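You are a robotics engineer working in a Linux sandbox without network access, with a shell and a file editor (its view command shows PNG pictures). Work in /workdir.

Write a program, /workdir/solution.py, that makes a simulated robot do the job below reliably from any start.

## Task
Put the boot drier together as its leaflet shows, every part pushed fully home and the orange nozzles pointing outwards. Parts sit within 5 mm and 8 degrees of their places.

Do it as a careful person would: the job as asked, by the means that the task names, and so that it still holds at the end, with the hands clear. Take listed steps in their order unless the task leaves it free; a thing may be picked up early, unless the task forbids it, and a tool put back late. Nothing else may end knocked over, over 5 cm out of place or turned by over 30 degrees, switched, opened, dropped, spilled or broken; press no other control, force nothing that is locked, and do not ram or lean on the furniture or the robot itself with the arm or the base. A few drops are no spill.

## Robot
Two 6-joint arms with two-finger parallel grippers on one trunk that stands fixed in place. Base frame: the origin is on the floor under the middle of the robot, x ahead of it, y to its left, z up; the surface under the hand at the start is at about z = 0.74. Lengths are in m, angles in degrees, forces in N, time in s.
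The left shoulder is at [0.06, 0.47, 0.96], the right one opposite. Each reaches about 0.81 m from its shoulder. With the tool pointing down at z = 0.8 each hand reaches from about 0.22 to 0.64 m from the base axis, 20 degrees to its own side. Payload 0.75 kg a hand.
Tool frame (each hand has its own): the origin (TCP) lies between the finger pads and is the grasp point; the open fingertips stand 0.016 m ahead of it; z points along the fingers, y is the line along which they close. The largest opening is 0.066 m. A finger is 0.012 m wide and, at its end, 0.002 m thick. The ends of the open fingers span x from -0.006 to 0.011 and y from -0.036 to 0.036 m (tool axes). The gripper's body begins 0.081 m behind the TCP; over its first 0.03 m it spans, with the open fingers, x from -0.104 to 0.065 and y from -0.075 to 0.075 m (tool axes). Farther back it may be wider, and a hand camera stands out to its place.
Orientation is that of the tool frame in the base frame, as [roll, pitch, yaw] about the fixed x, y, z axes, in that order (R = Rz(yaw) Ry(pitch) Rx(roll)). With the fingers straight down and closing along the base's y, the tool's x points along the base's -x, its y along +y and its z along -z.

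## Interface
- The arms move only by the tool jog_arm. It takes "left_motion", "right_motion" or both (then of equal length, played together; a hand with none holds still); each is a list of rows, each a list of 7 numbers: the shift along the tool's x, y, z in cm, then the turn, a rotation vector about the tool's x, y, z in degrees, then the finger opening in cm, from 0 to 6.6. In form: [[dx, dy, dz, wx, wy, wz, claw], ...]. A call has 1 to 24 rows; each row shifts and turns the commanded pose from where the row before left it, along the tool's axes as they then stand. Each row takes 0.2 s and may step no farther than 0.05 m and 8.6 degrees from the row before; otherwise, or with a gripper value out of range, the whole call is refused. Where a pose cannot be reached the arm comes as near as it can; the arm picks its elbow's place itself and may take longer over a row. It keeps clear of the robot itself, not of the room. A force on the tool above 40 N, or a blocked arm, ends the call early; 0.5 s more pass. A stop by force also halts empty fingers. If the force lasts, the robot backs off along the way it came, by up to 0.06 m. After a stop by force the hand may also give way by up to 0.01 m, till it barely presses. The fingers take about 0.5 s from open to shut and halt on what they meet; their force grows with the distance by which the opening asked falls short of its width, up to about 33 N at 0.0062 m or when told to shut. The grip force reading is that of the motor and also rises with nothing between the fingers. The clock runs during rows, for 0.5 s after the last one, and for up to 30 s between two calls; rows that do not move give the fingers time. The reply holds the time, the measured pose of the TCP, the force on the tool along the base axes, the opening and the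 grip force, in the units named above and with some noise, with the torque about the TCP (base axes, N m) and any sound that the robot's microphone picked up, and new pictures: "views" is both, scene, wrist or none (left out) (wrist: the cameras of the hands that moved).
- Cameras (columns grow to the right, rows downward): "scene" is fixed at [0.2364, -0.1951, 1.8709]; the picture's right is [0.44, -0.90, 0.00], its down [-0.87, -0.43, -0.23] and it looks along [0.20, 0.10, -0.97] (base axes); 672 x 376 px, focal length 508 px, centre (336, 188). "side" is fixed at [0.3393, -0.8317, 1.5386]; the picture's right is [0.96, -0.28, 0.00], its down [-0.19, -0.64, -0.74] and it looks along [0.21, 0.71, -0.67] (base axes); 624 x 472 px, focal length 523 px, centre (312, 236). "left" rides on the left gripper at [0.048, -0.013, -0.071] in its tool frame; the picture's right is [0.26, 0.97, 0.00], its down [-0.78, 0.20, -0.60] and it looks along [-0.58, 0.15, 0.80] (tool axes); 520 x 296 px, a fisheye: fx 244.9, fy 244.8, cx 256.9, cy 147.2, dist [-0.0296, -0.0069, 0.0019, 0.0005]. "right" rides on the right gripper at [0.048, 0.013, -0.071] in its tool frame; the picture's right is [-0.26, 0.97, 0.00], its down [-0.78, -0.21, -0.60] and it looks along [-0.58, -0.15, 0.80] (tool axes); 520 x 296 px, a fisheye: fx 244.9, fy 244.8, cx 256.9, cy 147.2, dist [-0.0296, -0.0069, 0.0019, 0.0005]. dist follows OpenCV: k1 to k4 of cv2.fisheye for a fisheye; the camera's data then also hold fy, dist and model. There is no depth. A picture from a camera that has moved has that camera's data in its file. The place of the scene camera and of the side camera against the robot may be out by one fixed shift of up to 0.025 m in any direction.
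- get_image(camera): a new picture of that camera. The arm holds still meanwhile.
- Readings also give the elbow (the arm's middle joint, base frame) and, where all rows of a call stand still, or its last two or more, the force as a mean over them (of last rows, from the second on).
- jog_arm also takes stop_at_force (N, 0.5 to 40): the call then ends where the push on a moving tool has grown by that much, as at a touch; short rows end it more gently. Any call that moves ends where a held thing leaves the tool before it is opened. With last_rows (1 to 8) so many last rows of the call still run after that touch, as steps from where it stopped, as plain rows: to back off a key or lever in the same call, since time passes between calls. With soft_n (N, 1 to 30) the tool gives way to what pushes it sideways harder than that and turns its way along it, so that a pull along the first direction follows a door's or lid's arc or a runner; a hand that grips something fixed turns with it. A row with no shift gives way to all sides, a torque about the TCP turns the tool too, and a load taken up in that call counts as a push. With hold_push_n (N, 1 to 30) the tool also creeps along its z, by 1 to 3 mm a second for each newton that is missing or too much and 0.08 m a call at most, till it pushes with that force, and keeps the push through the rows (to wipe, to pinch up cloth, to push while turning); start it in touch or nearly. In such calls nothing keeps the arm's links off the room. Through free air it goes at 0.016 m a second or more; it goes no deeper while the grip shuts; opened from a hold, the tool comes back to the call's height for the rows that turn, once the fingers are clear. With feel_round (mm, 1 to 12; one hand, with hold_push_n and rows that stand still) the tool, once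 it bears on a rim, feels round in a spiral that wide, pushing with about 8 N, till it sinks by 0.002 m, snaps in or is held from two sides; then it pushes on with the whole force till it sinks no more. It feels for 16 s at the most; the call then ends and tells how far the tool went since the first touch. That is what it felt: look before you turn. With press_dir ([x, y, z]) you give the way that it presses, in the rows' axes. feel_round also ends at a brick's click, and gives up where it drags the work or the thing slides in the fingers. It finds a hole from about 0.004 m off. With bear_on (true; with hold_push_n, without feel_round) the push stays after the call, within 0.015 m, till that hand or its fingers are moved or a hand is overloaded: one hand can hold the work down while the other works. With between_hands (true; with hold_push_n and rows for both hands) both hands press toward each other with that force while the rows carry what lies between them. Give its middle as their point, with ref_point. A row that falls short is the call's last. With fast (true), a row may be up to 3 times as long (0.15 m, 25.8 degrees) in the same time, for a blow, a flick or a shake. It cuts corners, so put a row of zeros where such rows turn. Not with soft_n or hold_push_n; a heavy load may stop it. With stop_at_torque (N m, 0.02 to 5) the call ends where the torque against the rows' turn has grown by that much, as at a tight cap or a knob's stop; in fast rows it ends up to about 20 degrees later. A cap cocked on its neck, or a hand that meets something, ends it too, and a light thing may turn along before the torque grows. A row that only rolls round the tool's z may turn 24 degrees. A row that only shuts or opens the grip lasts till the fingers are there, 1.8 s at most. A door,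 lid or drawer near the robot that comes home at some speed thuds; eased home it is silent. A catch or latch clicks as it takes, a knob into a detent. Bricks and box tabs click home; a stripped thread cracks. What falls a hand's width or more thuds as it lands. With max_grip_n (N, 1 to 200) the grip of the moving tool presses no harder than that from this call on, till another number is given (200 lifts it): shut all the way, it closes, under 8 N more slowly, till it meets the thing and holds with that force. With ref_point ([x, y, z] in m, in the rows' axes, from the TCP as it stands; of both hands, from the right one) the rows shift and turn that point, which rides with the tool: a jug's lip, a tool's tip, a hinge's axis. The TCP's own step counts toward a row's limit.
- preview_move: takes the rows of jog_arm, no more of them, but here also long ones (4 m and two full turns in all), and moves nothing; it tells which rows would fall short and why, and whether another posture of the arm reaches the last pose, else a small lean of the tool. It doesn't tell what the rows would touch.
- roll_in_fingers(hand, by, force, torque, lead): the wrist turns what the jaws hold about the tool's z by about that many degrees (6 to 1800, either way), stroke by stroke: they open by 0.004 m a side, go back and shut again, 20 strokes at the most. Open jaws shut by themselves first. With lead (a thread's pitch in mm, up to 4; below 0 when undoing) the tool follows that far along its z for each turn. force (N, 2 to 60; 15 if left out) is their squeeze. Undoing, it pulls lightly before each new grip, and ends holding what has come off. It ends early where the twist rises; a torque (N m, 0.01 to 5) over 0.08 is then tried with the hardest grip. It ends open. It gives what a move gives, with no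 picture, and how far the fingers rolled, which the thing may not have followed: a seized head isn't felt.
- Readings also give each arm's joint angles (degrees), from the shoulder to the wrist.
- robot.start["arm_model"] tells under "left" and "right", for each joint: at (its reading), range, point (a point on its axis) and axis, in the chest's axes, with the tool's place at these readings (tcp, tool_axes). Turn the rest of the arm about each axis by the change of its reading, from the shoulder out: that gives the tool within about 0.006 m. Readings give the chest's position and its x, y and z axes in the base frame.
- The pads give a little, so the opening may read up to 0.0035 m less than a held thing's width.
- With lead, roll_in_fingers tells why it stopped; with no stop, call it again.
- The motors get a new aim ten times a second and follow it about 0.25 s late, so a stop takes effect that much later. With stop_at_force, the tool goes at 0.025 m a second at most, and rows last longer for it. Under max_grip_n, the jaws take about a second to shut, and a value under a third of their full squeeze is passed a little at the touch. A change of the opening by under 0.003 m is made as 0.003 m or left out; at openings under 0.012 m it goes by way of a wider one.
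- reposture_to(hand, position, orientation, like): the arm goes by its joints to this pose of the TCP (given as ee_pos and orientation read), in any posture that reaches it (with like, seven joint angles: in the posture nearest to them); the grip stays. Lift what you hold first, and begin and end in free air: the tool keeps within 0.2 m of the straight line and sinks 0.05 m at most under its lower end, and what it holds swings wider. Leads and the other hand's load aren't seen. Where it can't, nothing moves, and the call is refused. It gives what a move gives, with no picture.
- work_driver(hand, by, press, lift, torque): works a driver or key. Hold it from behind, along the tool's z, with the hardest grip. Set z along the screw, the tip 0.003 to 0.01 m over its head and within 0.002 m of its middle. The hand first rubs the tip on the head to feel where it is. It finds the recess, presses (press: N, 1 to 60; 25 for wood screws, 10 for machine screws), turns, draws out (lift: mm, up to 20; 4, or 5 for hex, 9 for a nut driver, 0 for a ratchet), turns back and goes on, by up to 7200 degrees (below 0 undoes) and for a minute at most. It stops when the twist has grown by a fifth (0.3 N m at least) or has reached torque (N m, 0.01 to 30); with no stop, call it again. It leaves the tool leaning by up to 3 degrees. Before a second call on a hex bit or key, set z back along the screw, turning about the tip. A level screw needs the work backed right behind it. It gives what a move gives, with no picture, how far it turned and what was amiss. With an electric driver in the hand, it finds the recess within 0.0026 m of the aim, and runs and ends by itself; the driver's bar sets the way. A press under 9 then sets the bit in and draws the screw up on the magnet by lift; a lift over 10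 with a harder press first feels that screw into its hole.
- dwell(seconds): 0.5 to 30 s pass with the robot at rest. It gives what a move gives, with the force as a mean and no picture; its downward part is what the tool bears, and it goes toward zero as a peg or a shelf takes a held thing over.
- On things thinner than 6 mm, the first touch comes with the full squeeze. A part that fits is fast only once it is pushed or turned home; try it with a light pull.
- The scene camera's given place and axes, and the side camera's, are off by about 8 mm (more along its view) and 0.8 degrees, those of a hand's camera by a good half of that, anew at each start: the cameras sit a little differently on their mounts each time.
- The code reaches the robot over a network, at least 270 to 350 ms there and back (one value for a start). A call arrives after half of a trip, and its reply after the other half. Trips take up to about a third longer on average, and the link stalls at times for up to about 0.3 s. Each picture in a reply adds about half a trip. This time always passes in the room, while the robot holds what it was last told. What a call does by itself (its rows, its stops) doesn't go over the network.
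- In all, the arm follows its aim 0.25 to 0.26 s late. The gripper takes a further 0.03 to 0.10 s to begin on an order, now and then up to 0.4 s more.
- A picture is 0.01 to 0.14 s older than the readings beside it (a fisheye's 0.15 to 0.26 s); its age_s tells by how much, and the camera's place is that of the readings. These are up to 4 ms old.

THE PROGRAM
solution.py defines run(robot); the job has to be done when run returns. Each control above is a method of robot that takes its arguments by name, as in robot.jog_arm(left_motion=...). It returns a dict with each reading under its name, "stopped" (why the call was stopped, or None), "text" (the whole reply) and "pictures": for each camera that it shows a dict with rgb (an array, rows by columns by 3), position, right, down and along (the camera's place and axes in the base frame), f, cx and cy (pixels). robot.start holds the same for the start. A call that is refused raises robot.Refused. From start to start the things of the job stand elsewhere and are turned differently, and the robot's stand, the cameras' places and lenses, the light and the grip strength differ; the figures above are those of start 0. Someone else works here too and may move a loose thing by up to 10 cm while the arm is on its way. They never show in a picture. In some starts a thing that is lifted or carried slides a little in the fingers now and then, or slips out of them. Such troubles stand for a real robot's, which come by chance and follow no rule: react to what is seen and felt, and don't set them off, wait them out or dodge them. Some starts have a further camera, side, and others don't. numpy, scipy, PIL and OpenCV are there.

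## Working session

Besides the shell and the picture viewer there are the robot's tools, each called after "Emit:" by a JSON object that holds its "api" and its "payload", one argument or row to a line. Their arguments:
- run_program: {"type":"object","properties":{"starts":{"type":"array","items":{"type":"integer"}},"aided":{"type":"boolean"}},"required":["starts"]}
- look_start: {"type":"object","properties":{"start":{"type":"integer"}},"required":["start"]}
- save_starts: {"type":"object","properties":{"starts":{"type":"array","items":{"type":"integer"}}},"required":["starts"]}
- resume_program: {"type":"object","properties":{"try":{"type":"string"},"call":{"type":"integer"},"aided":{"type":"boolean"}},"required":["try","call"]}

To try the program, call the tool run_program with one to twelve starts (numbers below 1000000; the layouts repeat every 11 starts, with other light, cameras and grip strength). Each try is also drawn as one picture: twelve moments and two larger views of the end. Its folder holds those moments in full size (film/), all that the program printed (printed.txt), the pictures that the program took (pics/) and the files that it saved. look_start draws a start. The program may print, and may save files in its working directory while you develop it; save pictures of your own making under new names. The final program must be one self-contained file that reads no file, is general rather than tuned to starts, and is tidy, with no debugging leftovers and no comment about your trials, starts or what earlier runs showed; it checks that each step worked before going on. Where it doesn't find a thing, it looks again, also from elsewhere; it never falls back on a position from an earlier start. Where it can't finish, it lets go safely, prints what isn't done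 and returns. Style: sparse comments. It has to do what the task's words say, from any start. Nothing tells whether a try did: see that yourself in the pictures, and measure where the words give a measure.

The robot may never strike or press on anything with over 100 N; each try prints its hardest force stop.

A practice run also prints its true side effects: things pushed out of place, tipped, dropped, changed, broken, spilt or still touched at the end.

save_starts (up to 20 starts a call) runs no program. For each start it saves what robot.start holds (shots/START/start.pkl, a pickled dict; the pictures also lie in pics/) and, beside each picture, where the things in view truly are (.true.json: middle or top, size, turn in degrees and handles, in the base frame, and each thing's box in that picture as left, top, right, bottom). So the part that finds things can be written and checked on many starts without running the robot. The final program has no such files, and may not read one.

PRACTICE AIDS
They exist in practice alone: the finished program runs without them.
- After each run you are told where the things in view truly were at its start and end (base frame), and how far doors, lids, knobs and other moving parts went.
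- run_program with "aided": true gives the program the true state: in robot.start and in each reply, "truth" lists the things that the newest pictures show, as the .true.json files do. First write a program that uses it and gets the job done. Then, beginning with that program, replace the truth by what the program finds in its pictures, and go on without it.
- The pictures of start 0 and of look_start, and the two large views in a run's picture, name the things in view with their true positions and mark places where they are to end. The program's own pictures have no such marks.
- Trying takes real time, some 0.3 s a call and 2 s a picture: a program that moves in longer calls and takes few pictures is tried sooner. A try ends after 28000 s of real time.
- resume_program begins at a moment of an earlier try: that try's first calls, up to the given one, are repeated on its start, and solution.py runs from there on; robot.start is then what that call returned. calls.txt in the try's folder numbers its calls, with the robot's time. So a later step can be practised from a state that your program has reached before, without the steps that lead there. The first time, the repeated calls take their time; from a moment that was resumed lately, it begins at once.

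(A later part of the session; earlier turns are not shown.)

```bash
cd /workdir; python3 -c "
import json,pickle,glob
for i in range(13):
    T={}
    for f in glob.glob(f'shots/{i}/pics/*.true.json'):
        for t in json.load(open(f))['things']:
            if 'foot_top_z' not in t: print(t); continue
            T[(t['name'],tuple(t['centre']))]=t
    d=pickle.load(open(f'shots/{i}/start.pkl','rb'))
    print('--',i,d['left_ee_pos'],d['right_ee_pos'])
    print('   ', '; '.join(f\"{k[0].split()[0][:2]+k[0].split()[-1][:3]} {t['centre'][0]:.3f} {t['centre'][1]:.3f} {t['yaw']:.0f}\" for k,t in sorted(T.items())), set(t['foot_top_z'][0] for t in T.values()))
    print('   ',{k:(v['rgb'].shape,v['f'],list(map(float,v['position']))) for k,v in d['pictures'].items() if k in ('scene','side')}, d['pictures']['left']['rgb'].shape,d['pictures']['left']['f'])
"

```

```text
-- 0 [0.313, 0.1649, 1.078] [0.3362, -0.1074, 1.0385]
    bobas 0.587 0.042 -83; bonoz 0.526 -0.228 -84; bonoz 0.537 -0.333 -84; chfil 0.631 -0.273 -84; glpad 0.442 -0.241 -84; glpad 0.467 -0.325 -45; lopip 0.582 0.335 -89; lopip 0.583 0.245 -89; notra 0.542 -0.283 -84; pitra 0.538 0.289 -89; shpip 0.492 0.334 -89; shpip 0.493 0.244 -89 {0.74, 0.744}
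    {'scene': ((376, 672, 3), 508.3, [0.2364, -0.1951, 1.8709]), 'side': ((472, 624, 3), 523.2, [0.3393, -0.8317, 1.5386])} (296, 520, 3) 244.9
{'name': 'yellow t-shirt', 'centre': [0.583, -0.501, 0.772], 'corners': [[0.682, -0.545, 0.742], [0.512, -0.401, 0.743], [0.482, -0.45, 0.744], [0.63, -0.619, 0.748]], 'top_z': 0.851, 'own_corners': [[0.504, -0.505, 0.741], [0.576, -0.497, 0.741], [0.632, -0.599, 0.741], [0.528, -0.424, 0.741]], 'lies_open': 0.21, 'neck': [0.667, -0.523, 0.745], 'box': [376, 83, 442, 156]}
{'name': 'yellow t-shirt', 'centre': [0.583, -0.501, 0.772], 'corners': [[0.682, -0.545, 0.742], [0.512, -0.401, 0.743], [0.482, -0.45, 0.744], [0.63, -0.619, 0.748]], 'top_z': 0.851, 'own_corners': [[0.504, -0.505, 0.741], [0.576, -0.497, 0.741], [0.632, -0.599, 0.741], [0.528, -0.424, 0.741]], 'lies_open': 0.21, 'neck': [0.667, -0.523, 0.745], 'box': [489, 244, 599, 318]}
{'name': 'yellow t-shirt', 'centre': [0.583, -0.501, 0.772], 'corners': [[0.682, -0.545, 0.742], [0.512, -0.401, 0.743], [0.482, -0.45, 0.744], [0.63, -0.619, 0.748]], 'top_z': 0.851, 'own_corners': [[0.504, -0.505, 0.741], [0.576, -0.497, 0.741], [0.632, -0.599, 0.741], [0.528, -0.424, 0.741]], 'lies_open': 0.21, 'neck': [0.667, -0.523, 0.745], 'box': [348, 93, 454, 211]}
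{'name': 'yellow t-shirt', 'centre': [0.583, -0.501, 0.772], 'corners': [[0.682, -0.545, 0.742], [0.512, -0.401, 0.743], [0.482, -0.45, 0.744], [0.63, -0.619, 0.748]], 'top_z': 0.851, 'own_corners': [[0.504, -0.505, 0.741], [0.576, -0.497, 0.741], [0.632, -0.599, 0.741], [0.528, -0.424, 0.741]], 'lies_open': 0.21, 'neck': [0.667, -0.523, 0.745], 'box': [-8, 53, 34, 117]}
-- 1 [0.2991, 0.1908, 1.1002] [0.3447, -0.6924, 0.9653]
    bobas 0.588 0.067 -95; bonoz 0.521 -0.146 -90; bonoz 0.619 -0.272 22; chfil 0.621 -0.202 -90; glpad 0.436 -0.149 -90; glpad 0.466 -0.367 113; lopip 0.595 0.379 -84; lopip 0.605 0.289 -84; shpip 0.506 0.369 -84; shpip 0.515 0.280 -84 {0.74, 0.744}
    {'scene': ((376, 672, 3), 493.7, [0.1781, -0.2275, 1.8852]), 'side': ((472, 624, 3), 648.4, [0.03, 0.5688, 1.9844])} (296, 520, 3) 244.9
{'name': 'teal towel', 'centre': [0.555, 0.592, 0.761], 'corners': [[0.666, 0.631, 0.754], [0.407, 0.65, 0.743], [0.405, 0.62, 0.75], [0.608, 0.525, 0.765]], 'top_z': 0.798, 'own_corners': [[0.572, 0.6, 0.743], [0.666, 0.631, 0.754], [0.521, 0.617, 0.777], [0.407, 0.65, 0.743]], 'lies_open': 0.24, 'box': [118, 361, 186, 430]}
{'name': 'teal towel', 'centre': [0.555, 0.592, 0.761], 'corners': [[0.666, 0.631, 0.754], [0.407, 0.65, 0.743], [0.405, 0.62, 0.75], [0.608, 0.525, 0.765]], 'top_z': 0.798, 'own_corners': [[0.572, 0.6, 0.743], [0.666, 0.631, 0.754], [0.521, 0.617, 0.777], [0.407, 0.65, 0.743]], 'lies_open': 0.24}
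{'name': 'teal towel', 'centre': [0.555, 0.592, 0.761], 'corners': [[0.666, 0.631, 0.754], [0.407, 0.65, 0.743], [0.405, 0.62, 0.75], [0.608, 0.525, 0.765]], 'top_z': 0.798, 'own_corners': [[0.572, 0.6, 0.743], [0.666, 0.631, 0.754], [0.521, 0.617, 0.777], [0.407, 0.65, 0.743]], 'lies_open': 0.24, 'box': [492, 48, 521, 115]}
{'name': 'teal towel', 'centre': [0.555, 0.592, 0.761], 'corners': [[0.666, 0.631, 0.754], [0.407, 0.65, 0.743], [0.405, 0.62, 0.75], [0.608, 0.525, 0.765]], 'top_z': 0.798, 'own_corners': [[0.572, 0.6, 0.743], [0.666, 0.631, 0.754], [0.521, 0.617, 0.777], [0.407, 0.65, 0.743]], 'lies_open': 0.24, 'box': [135, 69, 202, 190]}
-- 2 [0.3129, 0.7314, 1.0572] [0.3353, -0.1078, 1.043]
    bobas 0.594 0.043 -98; bonoz 0.535 -0.205 -98; bonoz 0.542 -0.341 -33; chfil 0.626 -0.274 -98; glpad 0.450 -0.198 -98; glpad 0.649 -0.341 89; lopip 0.587 0.254 -100; lopip 0.603 0.343 -100; notra 0.537 -0.262 -98; shpip 0.499 0.270 -100; shpip 0.515 0.359 -100 {0.74, 0.744}
    {'scene': ((376, 672, 3), 414.2, [0.4941, 0.255, 2.0479]), 'side': ((472, 624, 3), 505.7, [-0.0401, 0.7464, 1.697])} (296, 520, 3) 244.9
{'name': 'yellow t-shirt', 'centre': [0.583, -0.451, 0.772], 'corners': [[0.682, -0.495, 0.742], [0.512, -0.351, 0.743], [0.482, -0.4, 0.744], [0.63, -0.569, 0.748]], 'top_z': 0.851, 'own_corners': [[0.504, -0.455, 0.741], [0.576, -0.447, 0.741], [0.632, -0.549, 0.741], [0.528, -0.374, 0.741]], 'lies_open': 0.21, 'neck': [0.667, -0.473, 0.745], 'box': [384, 383, 500, 468]}
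{'name': 'yellow t-shirt', 'centre': [0.583, -0.451, 0.772], 'corners': [[0.682, -0.495, 0.742], [0.512, -0.351, 0.743], [0.482, -0.4, 0.744], [0.63, -0.569, 0.748]], 'top_z': 0.851, 'own_corners': [[0.504, -0.455, 0.741], [0.576, -0.447, 0.741], [0.632, -0.549, 0.741], [0.528, -0.374, 0.741]], 'lies_open': 0.21, 'neck': [0.667, -0.473, 0.745], 'box': [387, 300, 461, 362]}
{'name': 'yellow t-shirt', 'centre': [0.583, -0.451, 0.772], 'corners': [[0.682, -0.495, 0.742], [0.512, -0.351, 0.743], [0.482, -0.4, 0.744], [0.63, -0.569, 0.748]], 'top_z': 0.851, 'own_corners': [[0.504, -0.455, 0.741], [0.576, -0.447, 0.741], [0.632, -0.549, 0.741], [0.528, -0.374, 0.741]], 'lies_open': 0.21, 'neck': [0.667, -0.473, 0.745], 'box': [339, 38, 442, 152]}
{'name': 'yellow t-shirt', 'centre': [0.583, -0.451, 0.772], 'corners': [[0.682, -0.495, 0.742], [0.512, -0.351, 0.743], [0.482, -0.4, 0.744], [0.63, -0.569, 0.748]], 'top_z': 0.851, 'own_corners': [[0.504, -0.455, 0.741], [0.576, -0.447, 0.741], [0.632, -0.549, 0.741], [0.528, -0.374, 0.741]], 'lies_open': 0.21, 'neck': [0.667, -0.473, 0.745], 'box': [-9, 55, 27, 139]}
-- 3 [0.3646, 0.2051, 1.0455] [0.3682, -0.6626, 1.051]
    bobas 0.579 0.128 -90; bonoz 0.551 -0.100 -92; bonoz 0.680 -0.210 -5; chfil 0.649 -0.159 -92; glpad 0.465 -0.102 -92; glpad 0.474 -0.306 126; lopip 0.597 0.322 -93; lopip 0.602 0.412 -93; pitra 0.555 0.369 -93; shpip 0.507 0.327 -93; shpip 0.512 0.416 -93 {0.74, 0.744}
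    {'scene': ((376, 672, 3), 371.0, [0.456, -0.0041, 1.935]), 'side': ((472, 624, 3), 648.4, [0.0847, -0.8675, 1.9882])} (296, 520, 3) 244.9
-- 4 [0.3964, 0.3175, 1.0572] [0.2831, -0.052, 1.0614]
    bobas 0.598 0.129 -88; bonoz 0.524 -0.111 -91; bonoz 0.631 -0.241 75; chfil 0.623 -0.169 -91; glpad 0.439 -0.113 -91; glpad 0.539 -0.236 -117; lopip 0.588 0.334 -99; lopip 0.602 0.423 -99; notra 0.533 -0.167 -91; pitra 0.550 0.386 -99; shpip 0.499 0.348 -99; shpip 0.513 0.437 -99 {0.74, 0.744}
    {'scene': ((376, 672, 3), 516.5, [0.2711, -0.2581, 1.8092]), 'side': ((472, 624, 3), 648.4, [0.2096, -0.872, 1.8048])} (296, 520, 3) 244.9
-- 5 [0.3376, 0.1027, 0.9727] [0.3146, -0.162, 1.0941]
    bobas 0.580 -0.015 -95; bonoz 0.516 -0.465 53; bonoz 0.556 -0.253 -89; chfil 0.658 -0.307 -89; glpad 0.471 -0.259 -89; glpad 0.474 -0.363 -89; lopip 0.596 0.230 -94; lopip 0.603 0.320 -94; pitra 0.554 0.278 -94; shpip 0.506 0.237 -94; shpip 0.513 0.327 -94 {0.74, 0.744}
    {'scene': ((376, 672, 3), 287.7, [0.5791, -0.1054, 1.9046]), 'side': ((472, 624, 3), 648.4, [-0.1567, 0.6257, 1.8339])} (296, 520, 3) 244.9
{'name': 'yellow t-shirt', 'centre': [0.583, -0.451, 0.772], 'corners': [[0.682, -0.495, 0.742], [0.512, -0.351, 0.743], [0.482, -0.4, 0.744], [0.63, -0.569, 0.748]], 'top_z': 0.851, 'own_corners': [[0.504, -0.455, 0.741], [0.576, -0.447, 0.741], [0.632, -0.549, 0.741], [0.528, -0.374, 0.741]], 'lies_open': 0.21, 'neck': [0.667, -0.473, 0.745], 'box': [415, 292, 530, 338]}
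{'name': 'yellow t-shirt', 'centre': [0.583, -0.451, 0.772], 'corners': [[0.682, -0.495, 0.742], [0.512, -0.351, 0.743], [0.482, -0.4, 0.744], [0.63, -0.569, 0.748]], 'top_z': 0.851, 'own_corners': [[0.504, -0.455, 0.741], [0.576, -0.447, 0.741], [0.632, -0.549, 0.741], [0.528, -0.374, 0.741]], 'lies_open': 0.21, 'neck': [0.667, -0.473, 0.745], 'box': [414, 119, 477, 189]}
{'name': 'yellow t-shirt', 'centre': [0.583, -0.451, 0.772], 'corners': [[0.682, -0.495, 0.742], [0.512, -0.351, 0.743], [0.482, -0.4, 0.744], [0.63, -0.569, 0.748]], 'top_z': 0.851, 'own_corners': [[0.504, -0.455, 0.741], [0.576, -0.447, 0.741], [0.632, -0.549, 0.741], [0.528, -0.374, 0.741]], 'lies_open': 0.21, 'neck': [0.667, -0.473, 0.745], 'box': [343, 62, 447, 192]}
{'name': 'yellow t-shirt', 'centre': [0.583, -0.451, 0.772], 'corners': [[0.682, -0.495, 0.742], [0.512, -0.351, 0.743], [0.482, -0.4, 0.744], [0.63, -0.569, 0.748]], 'top_z': 0.851, 'own_corners': [[0.504, -0.455, 0.741], [0.576, -0.447, 0.741], [0.632, -0.549, 0.741], [0.528, -0.374, 0.741]], 'lies_open': 0.21, 'neck': [0.667, -0.473, 0.745], 'box': [5, 86, 30, 113]}
-- 6 [0.3005, 0.1876, 1.0944] [0.3602, -0.671, 0.9648]
    bobas 0.584 0.104 -84; bonoz 0.470 -0.207 -147; bonoz 0.555 -0.104 -90; chfil 0.655 -0.160 -90; glpad 0.470 -0.108 -90; glpad 0.473 -0.319 97; lopip 0.591 0.307 -97; lopip 0.602 0.396 -97; shpip 0.501 0.318 -97; shpip 0.512 0.407 -97 {0.74, 0.744}
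    {'scene': ((376, 672, 3), 516.5, [0.0976, -0.0266, 2.2376]), 'side': ((472, 624, 3), 648.4, [-0.1573, -0.8465, 1.8869])} (296, 520, 3) 244.9
-- 7 [0.3786, 0.1763, 0.9732] [0.2736, -0.0929, 1.0822]
    bobas 0.582 0.045 -88; bonoz 0.529 -0.219 -86; bonoz 0.542 -0.309 86; chfil 0.632 -0.268 -86; glpad 0.445 -0.228 -86; glpad 0.610 -0.330 -92; lopip 0.583 0.284 -98; lopip 0.595 0.373 -98; pitra 0.544 0.335 -98; shpip 0.494 0.297 -98; shpip 0.506 0.386 -98 {0.74, 0.744}
    {'scene': ((376, 672, 3), 293.5, [0.4386, 0.0877, 1.9112]), 'side': ((472, 624, 3), 508.9, [0.38, -0.8581, 1.4926])} (296, 520, 3) 244.9
{'name': 'teal towel', 'centre': [0.555, 0.492, 0.761], 'corners': [[0.666, 0.531, 0.754], [0.407, 0.55, 0.743], [0.405, 0.52, 0.75], [0.608, 0.425, 0.765]], 'top_z': 0.798, 'own_corners': [[0.572, 0.5, 0.743], [0.666, 0.531, 0.754], [0.521, 0.517, 0.777], [0.407, 0.55, 0.743]], 'lies_open': 0.24, 'box': [129, 333, 181, 433]}
{'name': 'teal towel', 'centre': [0.555, 0.492, 0.761], 'corners': [[0.666, 0.531, 0.754], [0.407, 0.55, 0.743], [0.405, 0.52, 0.75], [0.608, 0.425, 0.765]], 'top_z': 0.798, 'own_corners': [[0.572, 0.5, 0.743], [0.666, 0.531, 0.754], [0.521, 0.517, 0.777], [0.407, 0.55, 0.743]], 'lies_open': 0.24, 'box': [229, 367, 248, 376]}
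{'name': 'teal towel', 'centre': [0.555, 0.492, 0.761], 'corners': [[0.666, 0.531, 0.754], [0.407, 0.55, 0.743], [0.405, 0.52, 0.75], [0.608, 0.425, 0.765]], 'top_z': 0.798, 'own_corners': [[0.572, 0.5, 0.743], [0.666, 0.531, 0.754], [0.521, 0.517, 0.777], [0.407, 0.55, 0.743]], 'lies_open': 0.24, 'box': [510, 77, 519, 96]}
{'name': 'teal towel', 'centre': [0.555, 0.492, 0.761], 'corners': [[0.666, 0.531, 0.754], [0.407, 0.55, 0.743], [0.405, 0.52, 0.75], [0.608, 0.425, 0.765]], 'top_z': 0.798, 'own_corners': [[0.572, 0.5, 0.743], [0.666, 0.531, 0.754], [0.521, 0.517, 0.777], [0.407, 0.55, 0.743]], 'lies_open': 0.24, 'box': [105, 32, 169, 98]}
-- 8 [0.3614, 0.6729, 1.0425] [0.3012, -0.1859, 1.102]
    bobas 0.582 -0.062 -84; bonoz 0.534 -0.407 73; bonoz 0.555 -0.304 -90; chfil 0.655 -0.360 -90; glpad 0.470 -0.308 -90; glpad 0.574 -0.520 -129; lopip 0.588 0.174 -94; lopip 0.595 0.264 -94; shpip 0.498 0.181 -94; shpip 0.505 0.271 -94 {0.74, 0.744}
    {'scene': ((376, 672, 3), 408.6, [0.3694, 0.2405, 2.0306]), 'side': ((472, 624, 3), 648.4, [-0.1566, 0.8473, 1.9896])} (296, 520, 3) 244.9
-- 9 [0.3798, 0.1719, 0.9736] [0.2611, -0.1242, 1.0886]
    bobas 0.599 0.036 -76; bonoz 0.524 -0.402 -172; bonoz 0.552 -0.209 -87; chfil 0.655 -0.260 -87; glpad 0.468 -0.218 -87; glpad 0.663 -0.321 89; lopip 0.585 0.272 -90; lopip 0.585 0.362 -90; pitra 0.540 0.317 -90; shpip 0.495 0.271 -90; shpip 0.495 0.361 -90 {0.74, 0.744, 0.715}
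    {'scene': ((376, 672, 3), 498.0, [0.261, 0.0553, 1.8449]), 'side': ((472, 624, 3), 648.4, [0.0091, -1.0032, 1.6363])} (296, 520, 3) 244.9
{'name': 'yellow t-shirt', 'centre': [0.583, -0.451, 0.772], 'corners': [[0.682, -0.495, 0.742], [0.512, -0.351, 0.743], [0.482, -0.4, 0.744], [0.63, -0.569, 0.748]], 'top_z': 0.851, 'own_corners': [[0.504, -0.455, 0.741], [0.576, -0.447, 0.741], [0.632, -0.549, 0.741], [0.528, -0.374, 0.741]], 'lies_open': 0.21, 'neck': [0.667, -0.473, 0.745], 'box': [347, 305, 450, 412]}
{'name': 'yellow t-shirt', 'centre': [0.583, -0.451, 0.772], 'corners': [[0.682, -0.495, 0.742], [0.512, -0.351, 0.743], [0.482, -0.4, 0.744], [0.63, -0.569, 0.748]], 'top_z': 0.851, 'own_corners': [[0.504, -0.455, 0.741], [0.576, -0.447, 0.741], [0.632, -0.549, 0.741], [0.528, -0.374, 0.741]], 'lies_open': 0.21, 'neck': [0.667, -0.473, 0.745], 'box': [161, 250, 221, 324]}
{'name': 'yellow t-shirt', 'centre': [0.583, -0.451, 0.772], 'corners': [[0.682, -0.495, 0.742], [0.512, -0.351, 0.743], [0.482, -0.4, 0.744], [0.63, -0.569, 0.748]], 'top_z': 0.851, 'own_corners': [[0.504, -0.455, 0.741], [0.576, -0.447, 0.741], [0.632, -0.549, 0.741], [0.528, -0.374, 0.741]], 'lies_open': 0.21, 'neck': [0.667, -0.473, 0.745], 'box': [338, 89, 449, 215]}
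{'name': 'yellow t-shirt', 'centre': [0.583, -0.451, 0.772], 'corners': [[0.682, -0.495, 0.742], [0.512, -0.351, 0.743], [0.482, -0.4, 0.744], [0.63, -0.569, 0.748]], 'top_z': 0.851, 'own_corners': [[0.504, -0.455, 0.741], [0.576, -0.447, 0.741], [0.632, -0.549, 0.741], [0.528, -0.374, 0.741]], 'lies_open': 0.21, 'neck': [0.667, -0.473, 0.745], 'box': [-9, 81, 19, 137]}
-- 10 [0.3471, 0.2339, 1.0463] [0.3726, -0.6508, 0.9601]
    bobas 0.601 0.133 -94; bonoz 0.537 -0.222 -63; bonoz 0.555 -0.104 -90; chfil 0.655 -0.160 -90; glpad 0.470 -0.108 -90; glpad 0.483 -0.328 51; lopip 0.591 0.390 -99; lopip 0.605 0.479 -99; pitra 0.553 0.442 -99; shpip 0.502 0.404 -99; shpip 0.516 0.493 -99 {0.74, 0.744}
    {'scene': ((376, 672, 3), 367.8, [0.6508, 0.0316, 1.9524]), 'side': ((472, 624, 3), 473.7, [0.2818, -0.9223, 1.4751])} (296, 520, 3) 244.9
{'name': 'yellow t-shirt', 'centre': [0.583, -0.551, 0.772], 'corners': [[0.682, -0.595, 0.742], [0.512, -0.451, 0.743], [0.482, -0.5, 0.744], [0.63, -0.669, 0.748]], 'top_z': 0.851, 'own_corners': [[0.504, -0.555, 0.741], [0.576, -0.547, 0.741], [0.632, -0.649, 0.741], [0.528, -0.474, 0.741]], 'lies_open': 0.21, 'neck': [0.667, -0.573, 0.745], 'box': [382, 385, 499, 472]}
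{'name': 'yellow t-shirt', 'centre': [0.583, -0.551, 0.772], 'corners': [[0.682, -0.595, 0.742], [0.512, -0.451, 0.743], [0.482, -0.5, 0.744], [0.63, -0.669, 0.748]], 'top_z': 0.851, 'own_corners': [[0.504, -0.555, 0.741], [0.576, -0.547, 0.741], [0.632, -0.649, 0.741], [0.528, -0.474, 0.741]], 'lies_open': 0.21, 'neck': [0.667, -0.573, 0.745], 'box': [461, 174, 558, 249]}
{'name': 'yellow t-shirt', 'centre': [0.583, -0.551, 0.772], 'corners': [[0.682, -0.595, 0.742], [0.512, -0.451, 0.743], [0.482, -0.5, 0.744], [0.63, -0.669, 0.748]], 'top_z': 0.851, 'own_corners': [[0.504, -0.555, 0.741], [0.576, -0.547, 0.741], [0.632, -0.649, 0.741], [0.528, -0.474, 0.741]], 'lies_open': 0.21, 'neck': [0.667, -0.573, 0.745], 'box': [322, 124, 400, 209]}
{'name': 'yellow t-shirt', 'centre': [0.583, -0.551, 0.772], 'corners': [[0.682, -0.595, 0.742], [0.512, -0.451, 0.743], [0.482, -0.5, 0.744], [0.63, -0.669, 0.748]], 'top_z': 0.851, 'own_corners': [[0.504, -0.555, 0.741], [0.576, -0.547, 0.741], [0.632, -0.649, 0.741], [0.528, -0.474, 0.741]], 'lies_open': 0.21, 'neck': [0.667, -0.573, 0.745], 'box': [-8, 91, 23, 162]}
-- 11 [0.3056, 0.1781, 1.0677] [0.3331, -0.7071, 0.9926]
    bobas 0.587 0.042 -83; bonoz 0.526 -0.228 -84; bonoz 0.537 -0.333 -84; chfil 0.631 -0.273 -84; glpad 0.442 -0.241 -84; glpad 0.467 -0.325 -45; lopip 0.582 0.335 -89; lopip 0.583 0.245 -89; pitra 0.538 0.289 -89; shpip 0.492 0.334 -89; shpip 0.493 0.244 -89 {0.74, 0.744}
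    {'scene': ((376, 672, 3), 468.6, [0.0903, -0.261, 1.8556]), 'side': ((472, 624, 3), 648.4, [0.0872, -0.8911, 2.0107])} (296, 520, 3) 244.9
-- 12 [0.3134, 0.1652, 1.055] [0.3309, -0.122, 1.0198]
    bobas 0.588 0.067 -95; bonoz 0.521 -0.146 -90; bonoz 0.619 -0.272 22; chfil 0.621 -0.202 -90; glpad 0.436 -0.149 -90; glpad 0.467 -0.367 113; lopip 0.595 0.379 -84; lopip 0.605 0.289 -84; notra 0.531 -0.202 -90; pitra 0.555 0.329 -84; shpip 0.506 0.369 -84; shpip 0.515 0.280 -84 {0.74, 0.744}
    {'scene': ((376, 672, 3), 410.6, [0.2151, 0.1673, 1.8193]), 'side': ((472, 624, 3), 561.9, [0.3039, -0.7971, 1.3767])} (296, 520, 3) 244.9
```

View /workdir/runs/002_start4/pics/000_side.png

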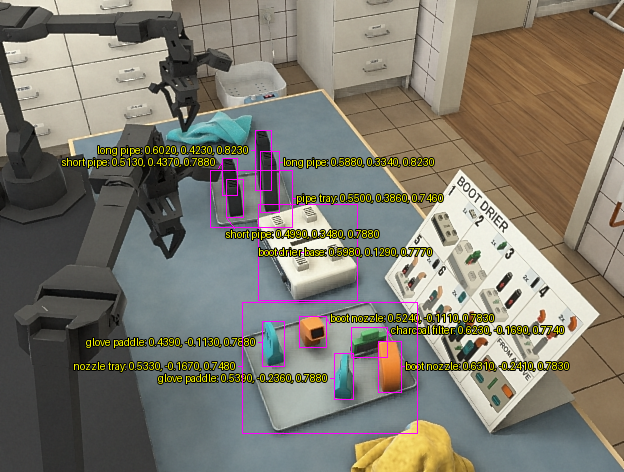

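```bash
cd /workdir; mkdir -p src; cat > src/kin.py <<'EOF'
import numpy as np
from scipy.spatial.transform import Rotation as Rot

def pose(R=None, p=(0, 0, 0)):
    T = np.eye(4)
    if R is not None:
        T[:3, :3] = R
    T[:3, 3] = p
    return T

def rot(axis, deg):
    a = np.eye(3)["xyz".index(axis)] if isinstance(axis, str) else np.asarray(axis, float)
    return Rot.from_rotvec(a * np.radians(deg)).as_matrix()

def rotvec(R):
    return Rot.from_matrix(R).as_rotvec()

def inv(T):
    return pose(T[:3, :3].T, -T[:3, :3].T @ T[:3, 3])

def read_pose(r, h):
    return pose(Rot.from_euler("xyz", r[h + "_orientation"], degrees=True).as_matrix(), r[h + "_ee_pos"])

DOWN = np.diag([-1.0, 1, -1])
def tool_rot(az, tilt, flip=False):
    return rot("z", az) @ rot("y", -tilt) @ DOWN @ rot("z", 180 if flip else 0)

def rows_between(A, B, w, step=0.04, turn=8.0):
    d = np.linalg.norm(B[:3, 3] - A[:3, 3]); rv = rotvec(A[:3, :3].T @ B[:3, :3])
    n = max(1, int(np.ceil(max(d / step, np.degrees(np.linalg.norm(rv)) / turn))))
    rows = []; T = A
    for i in range(1, n + 1):
        N = pose(A[:3, :3] @ Rot.from_rotvec(rv * i / n).as_matrix(), A[:3, 3] + (B[:3, 3] - A[:3, 3]) * i / n)
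        D = inv(T) @ N
        rows.append([*map(float, D[:3, 3] * 100), *map(float, np.degrees(rotvec(D[:3, :3]))), float(w * 100)])
        T = N
    return rows
EOF
cat > solution.py <<'EOF'
import sys, os, pickle
print(os.getcwd(), os.path.exists('/workdir/src/kin.py'), sys.version)
EOF
cat src/kin.py >> solution.py; cat >> solution.py <<'EOF'
def show(r,h,tag=''):
    print(tag, r['time_s'], r[h+'_ee_pos'], r[h+'_orientation'], r[h+'_contact_force'], r[h+'_joint angles'], r['stopped'])
def run(robot):
    r=robot.start
    print(r.get('truth',[None])[:1], [k for k in r])
    h='right'
    show(r,h)
    for i in range(3):
        r=robot.jog_arm(right_motion=[[0]*6+[6.6]],views='none'); show(r,h,'zero')
    print(r['text'])
    for ax in range(3):
      for s in (1,-1):
        for i in range(5):
            row=[0]*6+[6.6]; row[ax]=0.2*s
            r=robot.jog_arm(right_motion=[row],views='none'); show(r,h,f'{ax} {s}')
    r=robot.dwell(seconds=2); show(r,h,'dwell')
    A=read_pose(r,h)
    B=pose(tool_rot(0,0),(0.40,-0.28,0.93))
    rows=rows_between(A,B,0.066)
    pr=robot.preview_move(right_motion=rows); print(pr)
    r=robot.jog_arm(right_motion=rows,views='wrist'); show(r,h,'moved')
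    r=robot.dwell(seconds=1); show(r,h,'dwell')
    r=robot.get_image(camera='right'); print(r['text'], r.keys())
    for az,tilt,flip,p in [(0,30,False,(0.42,-0.28,0.83)),(0,45,True,(0.5,-0.28,0.90)),(50,60,True,(0.55,0.0,0.90))]:
        R=tool_rot(az,tilt,flip)
        try:
            r=robot.reposture_to(hand=h,position=list(p),orientation=list(Rot.from_matrix(R).as_euler('xyz',degrees=True)))
            print(r['text'])
            print(Rot.from_matrix(R).as_euler('xyz',degrees=True))
            robot.get_image(camera='right')
            robot.get_image(camera='side')
        except robot.Refused as e: print('refused',e)
EOF
```

```text
(no output)
```

Emit:
{"api": "run_program", "payload": {
  "starts": [0],
  "aided": true
}}

```text
start 0: the program ran to its end; ended at 53 s after 47 calls; force stops 0; side effects: none; picture: runs/003_start0/film.png
truly, at the start (base frame, m): boot drier base middle [0.587, 0.042, 0.777], turned -83.0 degrees; long pipe middle [0.582, 0.335, 0.823], turned -89.0 degrees; short pipe middle [0.492, 0.334, 0.788], turned -89.0 degrees; boot nozzle middle [0.526, -0.228, 0.783], turned -84.0 degrees; glove paddle middle [0.442, -0.241, 0.788], turned -84.0 degrees; long pipe middle [0.583, 0.245, 0.823], turned -89.0 degrees; short pipe middle [0.493, 0.244, 0.788], turned -89.0 degrees; boot nozzle middle [0.537, -0.333, 0.783], turned -84.0 degrees; glove paddle middle [0.467, -0.325, 0.788], turned -45.0 degrees; charcoal filter middle [0.631, -0.273, 0.774], turned -84.0 degrees; nozzle tray middle [0.542, -0.283, 0.748], turned -84.0 degrees; pipe tray middle [0.538, 0.289, 0.746], turned -89.0 degrees
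truly, at the end (base frame, m): boot drier base middle [0.587, 0.042, 0.777], turned -83.0 degrees; long pipe middle [0.582, 0.335, 0.823], turned -89.0 degrees; short pipe middle [0.492, 0.334, 0.788], turned -89.0 degrees; boot nozzle middle [0.526, -0.228, 0.783], turned -84.0 degrees; glove paddle middle [0.444, -0.236, 0.788], turned -81.0 degrees; long pipe middle [0.583, 0.245, 0.823], turned -89.0 degrees; short pipe middle [0.493, 0.244, 0.788], turned -89.0 degrees; boot nozzle middle [0.537, -0.333, 0.783], turned -84.0 degrees; glove paddle middle [0.467, -0.325, 0.788], turned -45.0 degrees; charcoal filter middle [0.631, -0.273, 0.774], turned -84.0 degrees; nozzle tray middle [0.542, -0.283, 0.748], turned -84.0 degrees; pipe tray middle [0.538, 0.289, 0.746], turned -89.0 degrees
0.2789, 0.9327] [179.2, -0.3, 179.9] [6.3, 3.8, -0.3] [28.7, 10.5, 0.0, 101.3, 0.9, 68.1, 28.4] None
dwell 42.2 [0.4024, -0.279, 0.9322] [179.1, -0.3, 179.9] [6.7, 3.9, 0.6] [28.7, 10.5, 0.0, 101.4, 1.0, 67.9, 28.3] None
taken dict_keys(['stopped', 'text', 'taken', 'truth', 'pictures'])
time_s: 44.7
left_ee_pos: [0.3127, 0.165, 1.078]
left_orientation: [179.0, -0.9, 179.8]
left_contact_force: [-0.5, -0.6, 0.5]
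left_ft_torque: [0.1, 0.02, -0.01]
left_gripper_width: 0.0659
left_grasp_force: 0.1
left_joint angles: [50.3, 8.3, 0.0, 76.1, 0.1, 97.0, 50.1]
left_elbow: [0.125, 0.3911, 1.2479]
right_ee_pos: [0.4199, -0.2831, 0.8279]
right_orientation: [-179.5, 29.7, 179.7]
right_contact_force: [1.2, 0.4, 3.2]
right_ft_torque: [-0.08, 0.05, -0.07]
right_gripper_width: 0.0659
right_grasp_force: 0.1
right_joint angles: [36.0, 14.8, 0.0, 126.3, -51.5, 22.6, 81.8]
right_elbow: [0.169, -0.3911, 1.235]
chest position: [-0.0001, -0.0001, 0.96]
chest axes: [[1.0, 0.0, 0.0], [0.0, 1.0, 0.0], [0.0, 0.0, 1.0]]
[180.  30. 180.]
time_s: 49.0
left_ee_pos: [0.3127, 0.165, 1.078]
left_orientation: [179.0, -0.9, 179.8]
left_contact_force: [-0.5, -0.4, 0.1]
left_ft_torque: [0.09, 0.02, -0.02]
left_gripper_width: 0.0659
left_grasp_force: 0.0
left_joint angles: [50.3, 8.3, 0.0, 76.1, 0.1, 97.0, 50.1]
left_elbow: [0.125, 0.3911, 1.2479]
right_ee_pos: [0.4931, -0.2816, 0.8826]
right_orientation: [178.8, -42.9, 1.1]
right_contact_force: [-0.9, 1.5, -5.1]
right_ft_torque: [-0.06, -0.06, -0.08]
right_gripper_width: 0.0659
right_grasp_force: 0.1
right_joint angles: [32.6, 14.8, 0.0, 118.5, -69.4, 23.6, -88.0]
right_elbow: [0.1731, -0.398, 1.235]
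chest position: [-0.0001, -0.0001, 0.96]
chest axes: [[1.0, 0.0, 0.0], [0.0, 1.0, 0.0], [0.0, 0.0, 1.0]]
[180. -45.   0.]
time_s: 51.9
left_ee_pos: [0.3127, 0.1651, 1.078]
left_orientation: [179.0, -0.9, 179.8]
left_contact_force: [0.2, 0.1, 0.4]
left_ft_torque: [0.14, 0.02, 0.0]
left_gripper_width: 0.0659
left_grasp_force: 0.2
left_joint angles: [50.3, 8.3, 0.0, 76.1, 0.1, 97.0, 50.1]
left_elbow: [0.125, 0.3911, 1.2479]
right_ee_pos: [0.5471, -0.0055, 0.8856]
right_orientation: [-179.9, -58.3, 49.5]
right_contact_force: [-4.5, -4.2, 4.5]
right_ft_torque: [-0.06, -0.04, -0.07]
right_gripper_width: 0.0659
right_grasp_force: 0.0
right_joint angles: [41.6, 42.2, 0.0, 78.2, -102.9, -6.9, -81.2]
right_elbow: [0.2441, -0.3069, 1.1422]
chest position: [-0.0001, -0.0001, 0.96]
chest axes: [[1.0, 0.0, 0.0], [0.0, 1.0, 0.0], [0.0, 0.0, 1.0]]
[180. -60.  50.]
```

```bash
cd /workdir; ls runs/003_start0 runs/003_start0/pics | tr '\n' ' '; head -70 runs/003_start0/printed.txt | cut -c1-420 | grep -v -e '^left' -e '^chest' -e '^right_'; head -5 runs/003_start0/calls.txt | cut -c1-200
```

```text
runs/003_start0: calls.txt film film.png pics printed.txt solution.py  runs/003_start0/pics: 000_left.json 000_left.png 000_right.json 000_right.png 000_scene.json 000_scene.png 000_side.json 000_side.png 043_right.json 043_right.png 045_right.json 045_right.png 048_right.json 048_right.png 049_side.json 049_side.png 051_right.json 051_right.png 052_side.json 052_side.png 055_right.json 055_right.png 056_side.json 056_side.png /workdir/runs/003_start0 True 3.13.15 (main, Aug  5 2026, 12:25:43) [GCC 15.3.0]
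[{'name': 'boot drier base', 'centre': [0.587, 0.042, 0.777], 'size': [0.24, 0.158, 0.075], 'yaw': -83.0, 'tilt': 0, 'foot_top_z': [0.74, 0.815]}] ['stopped', 'text', 'time_s', 'left_ee_pos', 'left_orientation', 'left_contact_force', 'left_ft_torque', 'left_gripper_width', 'left_grasp_force', 'left_joint angles', 'left_elbow', 'right_ee_pos', 'right_orientation', 'right_contact_force', 'right_ft_torque', 'right_gripp
 0.0 [0.3362, -0.1074, 1.0385] [-179.0, -0.6, -179.7] [-0.9, -0.5, 0.7] [52.7, 20.4, 0.0, 66.1, -0.1, 94.7, 52.4] None
zero 0.9 [0.3355, -0.1086, 1.039] [-178.7, -0.9, -179.7] [-4.0, -6.5, -4.0] [52.7, 20.4, 0.0, 66.1, -0.1, 95.1, 52.4] None
zero 2.0 [0.3355, -0.1086, 1.039] [-178.7, -0.9, -179.7] [-5.0, -6.0, -3.9] [52.7, 20.4, 0.0, 66.1, -0.1, 95.1, 52.4] None
zero 3.0 [0.3355, -0.1086, 1.039] [-178.7, -0.9, -179.7] [-4.5, -6.5, -3.6] [52.7, 20.4, 0.0, 66.1, -0.1, 95.1, 52.4] None
time_s: 3.0
right joints allow a turn about the tool's z of: [120.0, -220.0]
0 1 4.1 [0.3355, -0.1086, 1.039] [-178.7, -0.9, -179.7] [0.2, -1.0, 0.0] [52.7, 20.4, 0.0, 66.1, -0.1, 95.1, 52.4] None
0 1 5.1 [0.3351, -0.1083, 1.0388] [-178.7, -0.9, -179.8] [4.5, 3.6, 2.6] [52.8, 20.4, 0.0, 66.1, -0.1, 95.1, 52.5] None
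0 1 6.1 [0.3336, -0.1079, 1.0364] [-178.5, -1.0, -179.8] [5.1, 5.3, 3.4] [53.0, 20.4, 0.0, 66.5, -0.1, 94.9, 52.7] None
0 1 7.2 [0.3316, -0.1078, 1.0333] [-178.2, -1.2, -179.9] [7.5, 8.4, 2.6] [53.2, 20.4, 0.0, 67.3, -0.1, 94.5, 53.0] None
0 1 8.3 [0.3296, -0.107, 1.033] [-178.5, -1.0, -179.9] [7.7, 8.7, 2.4] [53.4, 20.0, 0.0, 67.9, -0.1, 93.9, 53.3] None
0 -1 9.4 [0.3296, -0.107, 1.0331] [-178.5, -1.0, -179.9] [4.2, 4.7, 0.1] [53.4, 20.0, 0.0, 67.9, -0.1, 93.9, 53.3] None
0 -1 10.4 [0.3295, -0.1072, 1.0331] [-178.4, -1.0, -179.9] [-0.5, -2.1, -3.1] [53.4, 20.0, 0.0, 67.9, -0.1, 94.0, 53.3] None
0 -1 11.4 [0.3296, -0.1068, 1.0349] [-178.6, -0.9, -179.9] [-2.8, -3.4, -4.2] [53.4, 20.0, 0.0, 67.6, -0.1, 94.2, 53.3] None
0 -1 12.5 [0.3307, -0.1064, 1.0371] [-178.8, -0.7, -179.7] [-5.1, -5.0, -3.5] [53.4, 20.0, 0.0, 67.1, -0.1, 94.3, 53.1] None
0 -1 13.5 [0.3325, -0.107, 1.039] [-179.0, -0.6, -179.8] [-5.4, -6.2, -2.9] [53.2, 20.0, 0.0, 66.8, -0.1, 94.4, 52.9] None
1 1 14.6 [0.3336, -0.1053, 1.0398] [-179.1, -0.5, -179.8] [-7.1, -7.8, -4.5] [53.2, 20.4, 0.0, 66.0, -0.1, 94.7, 52.8] None
1 1 15.7 [0.3346, -0.104, 1.0404] [-179.1, -0.6, -179.8] [-6.0, -7.7, -4.3] [53.2, 20.7, 0.0, 65.3, -0.1, 95.0, 52.8] None
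1 1 16.7 [0.335, -0.1035, 1.0403] [-179.1, -0.5, -179.7] [-5.9, -7.8, -4.1] [53.2, 21.0, 0.0, 65.0, -0.1, 95.1, 52.8] None
1 1 17.8 [0.3363, -0.1021, 1.04] [-179.1, -0.5, -179.7] [-5.3, -7.7, -4.2] [53.1, 21.3, 0.0, 64.5, -0.1, 95.2, 52.8] None
1 1 18.9 [0.3372, -0.1008, 1.04] [-179.1, -0.5, -179.9] [-5.0, -7.7, -3.6] [53.1, 21.7, 0.0, 64.0, -0.1, 95.4, 53.0] None
1 -1 19.9 [0.3374, -0.1006, 1.0398] [-179.1, -0.5, -179.9] [0.9, 0.2, 0.5] [53.1, 21.7, 0.0, 63.9, -0.1, 95.4, 53.0] None
1 -1 21.0 [0.3371, -0.1009, 1.0381] [-179.0, -0.6, -179.9] [3.3, 4.7, 3.9] [53.1, 21.7, 0.0, 64.2, -0.1, 95.2, 53.0] None
1 -1 22.0 [0.3366, -0.1015, 1.0361] [-178.8, -0.8, -179.9] [5.1, 7.2, 2.7] [53.2, 21.7, 0.0, 64.6, -0.1, 95.1, 53.0] None
1 -1 23.0 [0.3356, -0.1028, 1.0329] [-178.4, -1.0, -179.9] [6.1, 9.3, 2.7] [53.2, 21.7, 0.0, 65.2, -0.1, 94.9, 53.0] None
1 -1 24.1 [0.3347, -0.1039, 1.0338] [-178.5, -1.0, -179.8] [6.6, 9.3, 2.9] [53.2, 21.3, 0.0, 65.7, -0.1, 94.9, 52.8] None
2 1 25.2 [0.3345, -0.1045, 1.0318] [-178.5, -1.0, -179.7] [6.4, 9.4, 2.7] [53.1, 21.1, 0.0, 66.4, -0.1, 94.3, 52.8] None
2 1 26.3 [0.3347, -0.1044, 1.0294] [-178.5, -1.0, -179.7] [6.2, 9.7, 3.0] [53.1, 21.1, 0.0, 66.8, -0.1, 93.9, 52.8] None
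2 1 27.4 [0.3347, -0.1044, 1.0281] [-178.5, -1.0, -179.7] [5.8, 8.8, 2.8] [53.1, 21.1, 0.0, 67.1, -0.1, 93.6, 52.8] None
2 1 28.5 [0.3349, -0.1043, 1.0261] [-178.6, -0.9, -179.7] [6.5, 8.0, 2.3] [53.1, 21.1, 0.0, 67.5, -0.1, 93.1, 52.8] None
2 1 29.5 [0.3347, -0.1046, 1.024] [-178.5, -1.0, -179.7] [5.3, 9.8, 2.5] [53.1, 21.1, 0.0, 67.9, -0.1, 92.8, 52.8] None
2 -1 30.6 [0.3347, -0.1046, 1.0242] [-178.6, -0.9, -179.7] [4.9, 8.1, 0.9] [53.1, 21.0, 0.0, 67.9, -0.1, 92.7, 52.8] None
2 -1 31.6 [0.3337, -0.106, 1.0242] [-178.1, -1.3, -179.7] [0.3, 0.4, -3.9] [53.1, 21.1, 0.0, 67.9, -0.1, 93.3, 52.8] None
2 -1 32.7 [0.3334, -0.1064, 1.0256] [-178.1, -1.3, -179.7] [-0.2, 1.0, -3.5] [53.1, 21.1, 0.0, 67.7, -0.1, 93.6, 52.8] None
2 -1 33.8 [0.3334, -0.1062, 1.0274] [-178.0, -1.3, -179.7] [1.3, 2.1, -3.6] [53.1, 21.1, 0.0, 67.3, -0.1, 94.0, 52.8] None
2 -1 34.8 [0.3337, -0.1059, 1.031] [-178.2, -1.2, -179.7] [-1.5, 0.6, -3.9] [53.1, 21.1, 0.0, 66.7, -0.1, 94.5, 52.8] None
dwell 37.7 [0.3337, -0.1059, 1.0311] [-178.2, -1.2, -179.7] [-1.4, -0.2, -3.3] [53.1, 21.1, 0.0, 66.6, -0.1, 94.5, 52.8] None
{'stopped': None, 'text': 'every row is in reach', 'every row is in reach': '', 'truth': [{'name': 'boot drier base', 'centre': [0.587, 0.042, 0.777], 'size': [0.24, 0.158, 0.075], 'yaw': -83.0, 'tilt': 0, 'foot_top_z': [0.74, 0.815]}, {'name': 'long pipe', 'centre': [0.582, 0.335, 0.823], 'size': [0.042, 0.034, 0.158], 'yaw': -89.0, 'tilt': 0, 'foot_top_z': [0.744, 0.902]}, {'name': 'short pipe', 'centre': [0.492, 0
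moved 40.2 [0.4028, -0.2789, 0.9327] [179.2, -0.3, 179.9] [6.3, 3.8, -0.3] [28.7, 10.5, 0.0, 101.3, 0.9, 68.1, 28.4] None
dwell 42.2 [0.4024, -0.279, 0.9322] [179.1, -0.3, 179.9] [6.7, 3.9, 0.6] [28.7, 10.5, 0.0, 101.4, 1.0, 67.9, 28.3] None
taken dict_keys(['stopped', 'text', 'taken', 'truth', 'pictures'])
time_s: 44.7
1 0.9 s jog_arm
2 2.0 s jog_arm
3 3.0 s jog_arm
4 4.1 s jog_arm
5 5.1 s jog_arm
```

View /workdir/runs/003_start0/film.png

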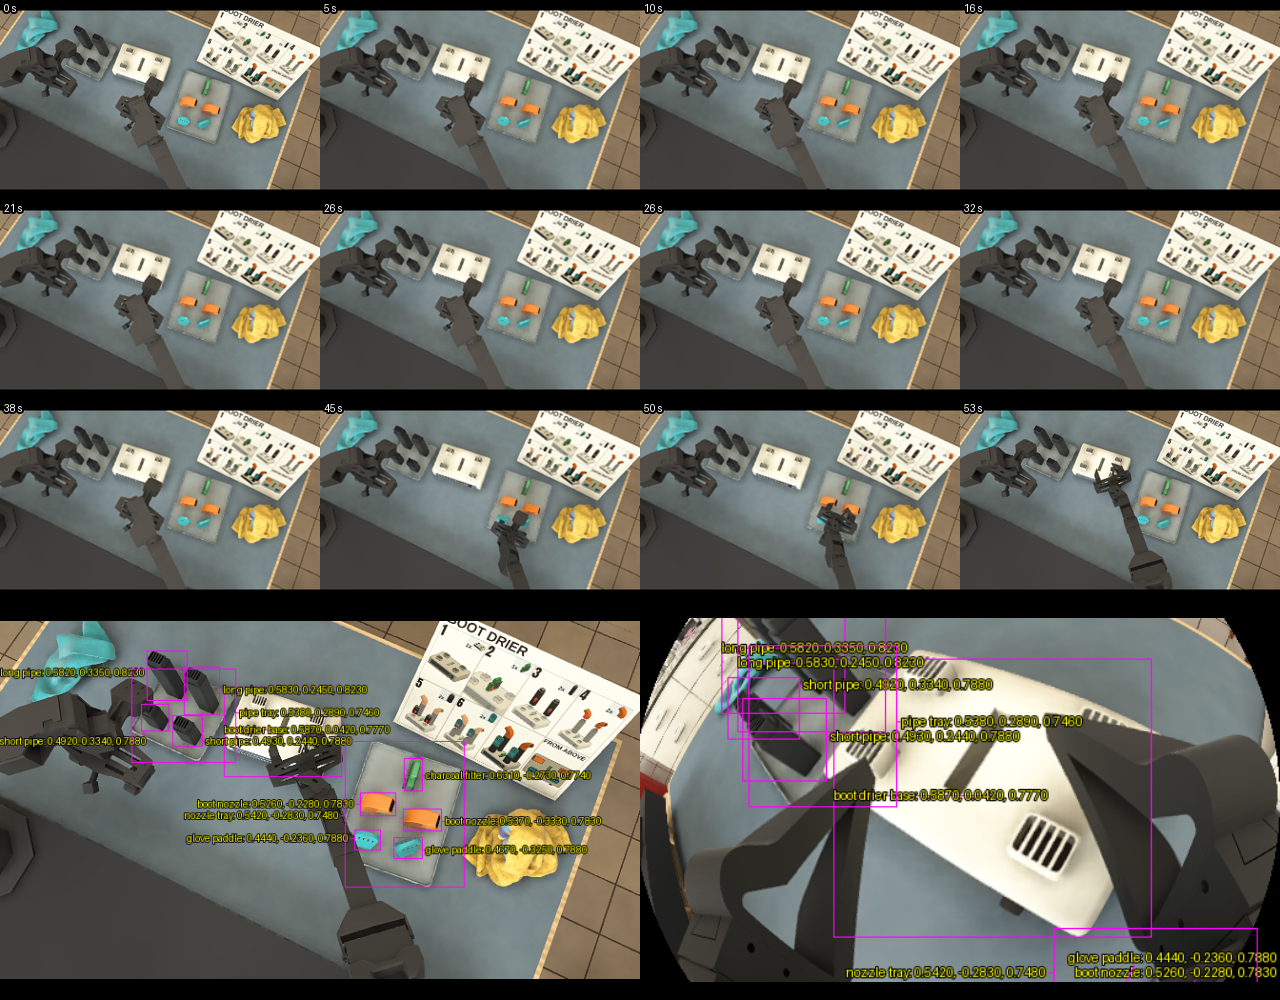

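```bash
cd /workdir; cat >> src/kin.py <<'EOF'

class Chain:
    """Kinematics of one arm, with a spherical wrist."""
    USED = [0, 1, 3, 4, 5, 6]

    def __init__(self, start, side):
        m = start["arm_model"][side]
        C = pose(np.array(start["chest axes"]).T, start["chest position"])
        self.lim = np.array(m["range"])[self.USED]
        pts = np.array(m["point"]) @ C[:3, :3].T + C[:3, 3]
        tcp = C[:3, :3] @ m["tcp"] + C[:3, 3]
        self.shoulder = pts[1]
        self.upper = np.linalg.norm(pts[3] - pts[1])
        self.fore = np.linalg.norm(pts[5] - pts[3])
        self.hand = np.linalg.norm(tcp - pts[5])
        self.sign = np.sign(m["axis"][0][2])
        self.bend = np.degrees(np.arccos((pts[3] - pts[1])[2] / self.upper)) - m["at"][1]

    def frames(self, q):
        R1 = rot("z", self.sign * q[0])
        elbow = self.shoulder + R1 @ rot("y", q[1] + self.bend)[:, 2] * self.upper
        R3 = R1 @ rot("y", q[1] + q[2])
        wrist = elbow + R3[:, 2] * self.fore
        R = R3 @ rot("z", self.sign * q[3]) @ rot("y", q[4]) @ rot("z", self.sign * q[5])
        return elbow, wrist, pose(R, wrist + R[:, 2] * self.hand)

    def fk(self, q):
        return self.frames(q)[2]

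    def ik(self, T, slack=0.004, margin=3):
        w = T[:3, 3] - T[:3, 2] * self.hand - self.shoulder
        d = np.linalg.norm(w)
        if d > self.upper + self.fore - slack or d < 0.15:
            return []
        az = np.degrees(np.arctan2(w[1], w[0]))
        e = np.degrees(np.arccos((d * d - self.upper ** 2 - self.fore ** 2) / (2 * self.upper * self.fore)))
        a = np.degrees(np.arccos((d * d + self.upper ** 2 - self.fore ** 2) / (2 * self.upper * d)))
        q2 = np.degrees(np.arccos(w[2] / d)) - a - self.bend
        q3 = e + self.bend
        M = (rot("z", az) @ rot("y", q2 + q3)).T @ T[:3, :3]
        out = []
        for s in (1, -1):
            q5 = s * np.degrees(np.arccos(np.clip(M[2, 2], -1, 1)))
            q4 = np.degrees(np.arctan2(s * M[1, 2], s * M[0, 2]))
            q6 = np.degrees(np.arctan2(s * M[2, 1], -s * M[2, 0]))
            q = np.array([self.sign * az, q2, q3, self.sign * q4, q5, self.sign * q6])
            if np.all(q > self.lim[:, 0] + margin) and np.all(q < self.lim[:, 1] - margin):
                out.append(q)
        return out

def joints(r, h):
    return np.array(r[h + "_joint angles"])[Chain.USED]
EOF
python3 - <<'EOF'
import sys; sys.path.insert(0,'/workdir/src')
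from kin import *
import pickle
for i in (0,1,2):
  d=pickle.load(open(f'/workdir/shots/{i}/start.pkl','rb'))
  for h in ('left','right'):
    c=Chain(d,h); q=joints(d,h); T=read_pose(d,h)
    print(h,c.upper,c.fore,c.hand,c.bend,np.round((inv(T)@c.fk(q))[:3,3],4),np.degrees(rotvec((inv(T)@c.fk(q))[:3,:3])).round(2), q, [s.round(1) for s in c.ik(T)])
d=pickle.load(open(f'/workdir/shots/0/start.pkl','rb'))
c=Chain(d,'right');T=c.fk([41.6, 42.2, 78.2, -102.9, -6.9, -81.2]);print(T[:3,3],Rot.from_matrix(T[:3,:3]).as_euler('xyz',degrees=True))
T=c.fk([36.0, 14.8, 126.3, -51.5, 22.6, 81.8]);print(T[:3,3],Rot.from_matrix(T[:3,:3]).as_euler('xyz',degrees=True))
c=Chain(d,'left');print(d['arm_model']['left']['axis'][4], c.frames(joints(d,'left'))[1]-c.frames(joints(d,'left'))[0])
EOF
```

```text
left 0.30582704330476007 0.2999980559356064 0.19974816645158372 11.221725646154887 [ 0.0002 -0.0001  0.0002] [-0.03  0.01  0.  ] [50.3  8.3 76.1  0.1 96.9 50.1] [array([50.3,  8.3, 76.1,  0.1, 96.9, 50.1])]
right 0.30583781818347316 0.2999676375648933 0.19974568831574313 11.227974914073801 [ 0.     -0.0005 -0.0005] [0.01 0.05 0.01] [52.7 20.4 66.1 -0.1 94.7 52.4] [array([52.8, 20.5, 66.1, -0.1, 94.6, 52.4])]
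left 0.3058568459640457 0.30003208749361193 0.19974078201672185 11.22225652659281 [-0.0001  0.0002 -0.    ] [-0.01 -0.02 -0.01] [49.4  2.9 78.8  0.  99.5 49.2] [array([49.4,  2.9, 78.8,  0. , 99.5, 49.2])]
right 0.30588643359799395 0.29993869918975513 0.19966824985733198 11.230929878144877 [ 0.0003 -0.0003 -0.    ] [ 0.05  0.04 -0.04] [-3.800e+01  4.000e+00  1.035e+02 -1.000e-01  7.400e+01 -3.790e+01] [array([-38. ,   4. , 103.5,  -0. ,  74. , -37.9])]
left 0.30582316817294275 0.29999018917246617 0.19977482324155763 11.230553873104931 [-0.0003 -0.0002 -0.0005] [-0.07 -0.01  0.11] [-45.8   1.8  88.3  -0.2  91.4 -45.8] [array([-45.9,   1.8,  88.4,  -0.2,  91.4, -45.8])]
right 0.30584940907156904 0.2999884724118739 0.19965254819520636 11.22579758978911 [ 0.0003  0.0002 -0.0003] [-0.07  0.09 -0.09] [52.8 20.4 65.3  0.  95.6 52.5] [array([52.8, 20.4, 65.4, -0.1, 95.5, 52.6])]
[ 0.54729865 -0.00601572  0.88546773] [179.97692265 -58.29796431  49.53854311]
[ 0.41968279 -0.28290181  0.82785102] [-179.41273781   29.6857255   179.79938587]
[-0.6357, 0.7657, -0.0982] [ 0.19071453 -0.22971677  0.02927468]
```

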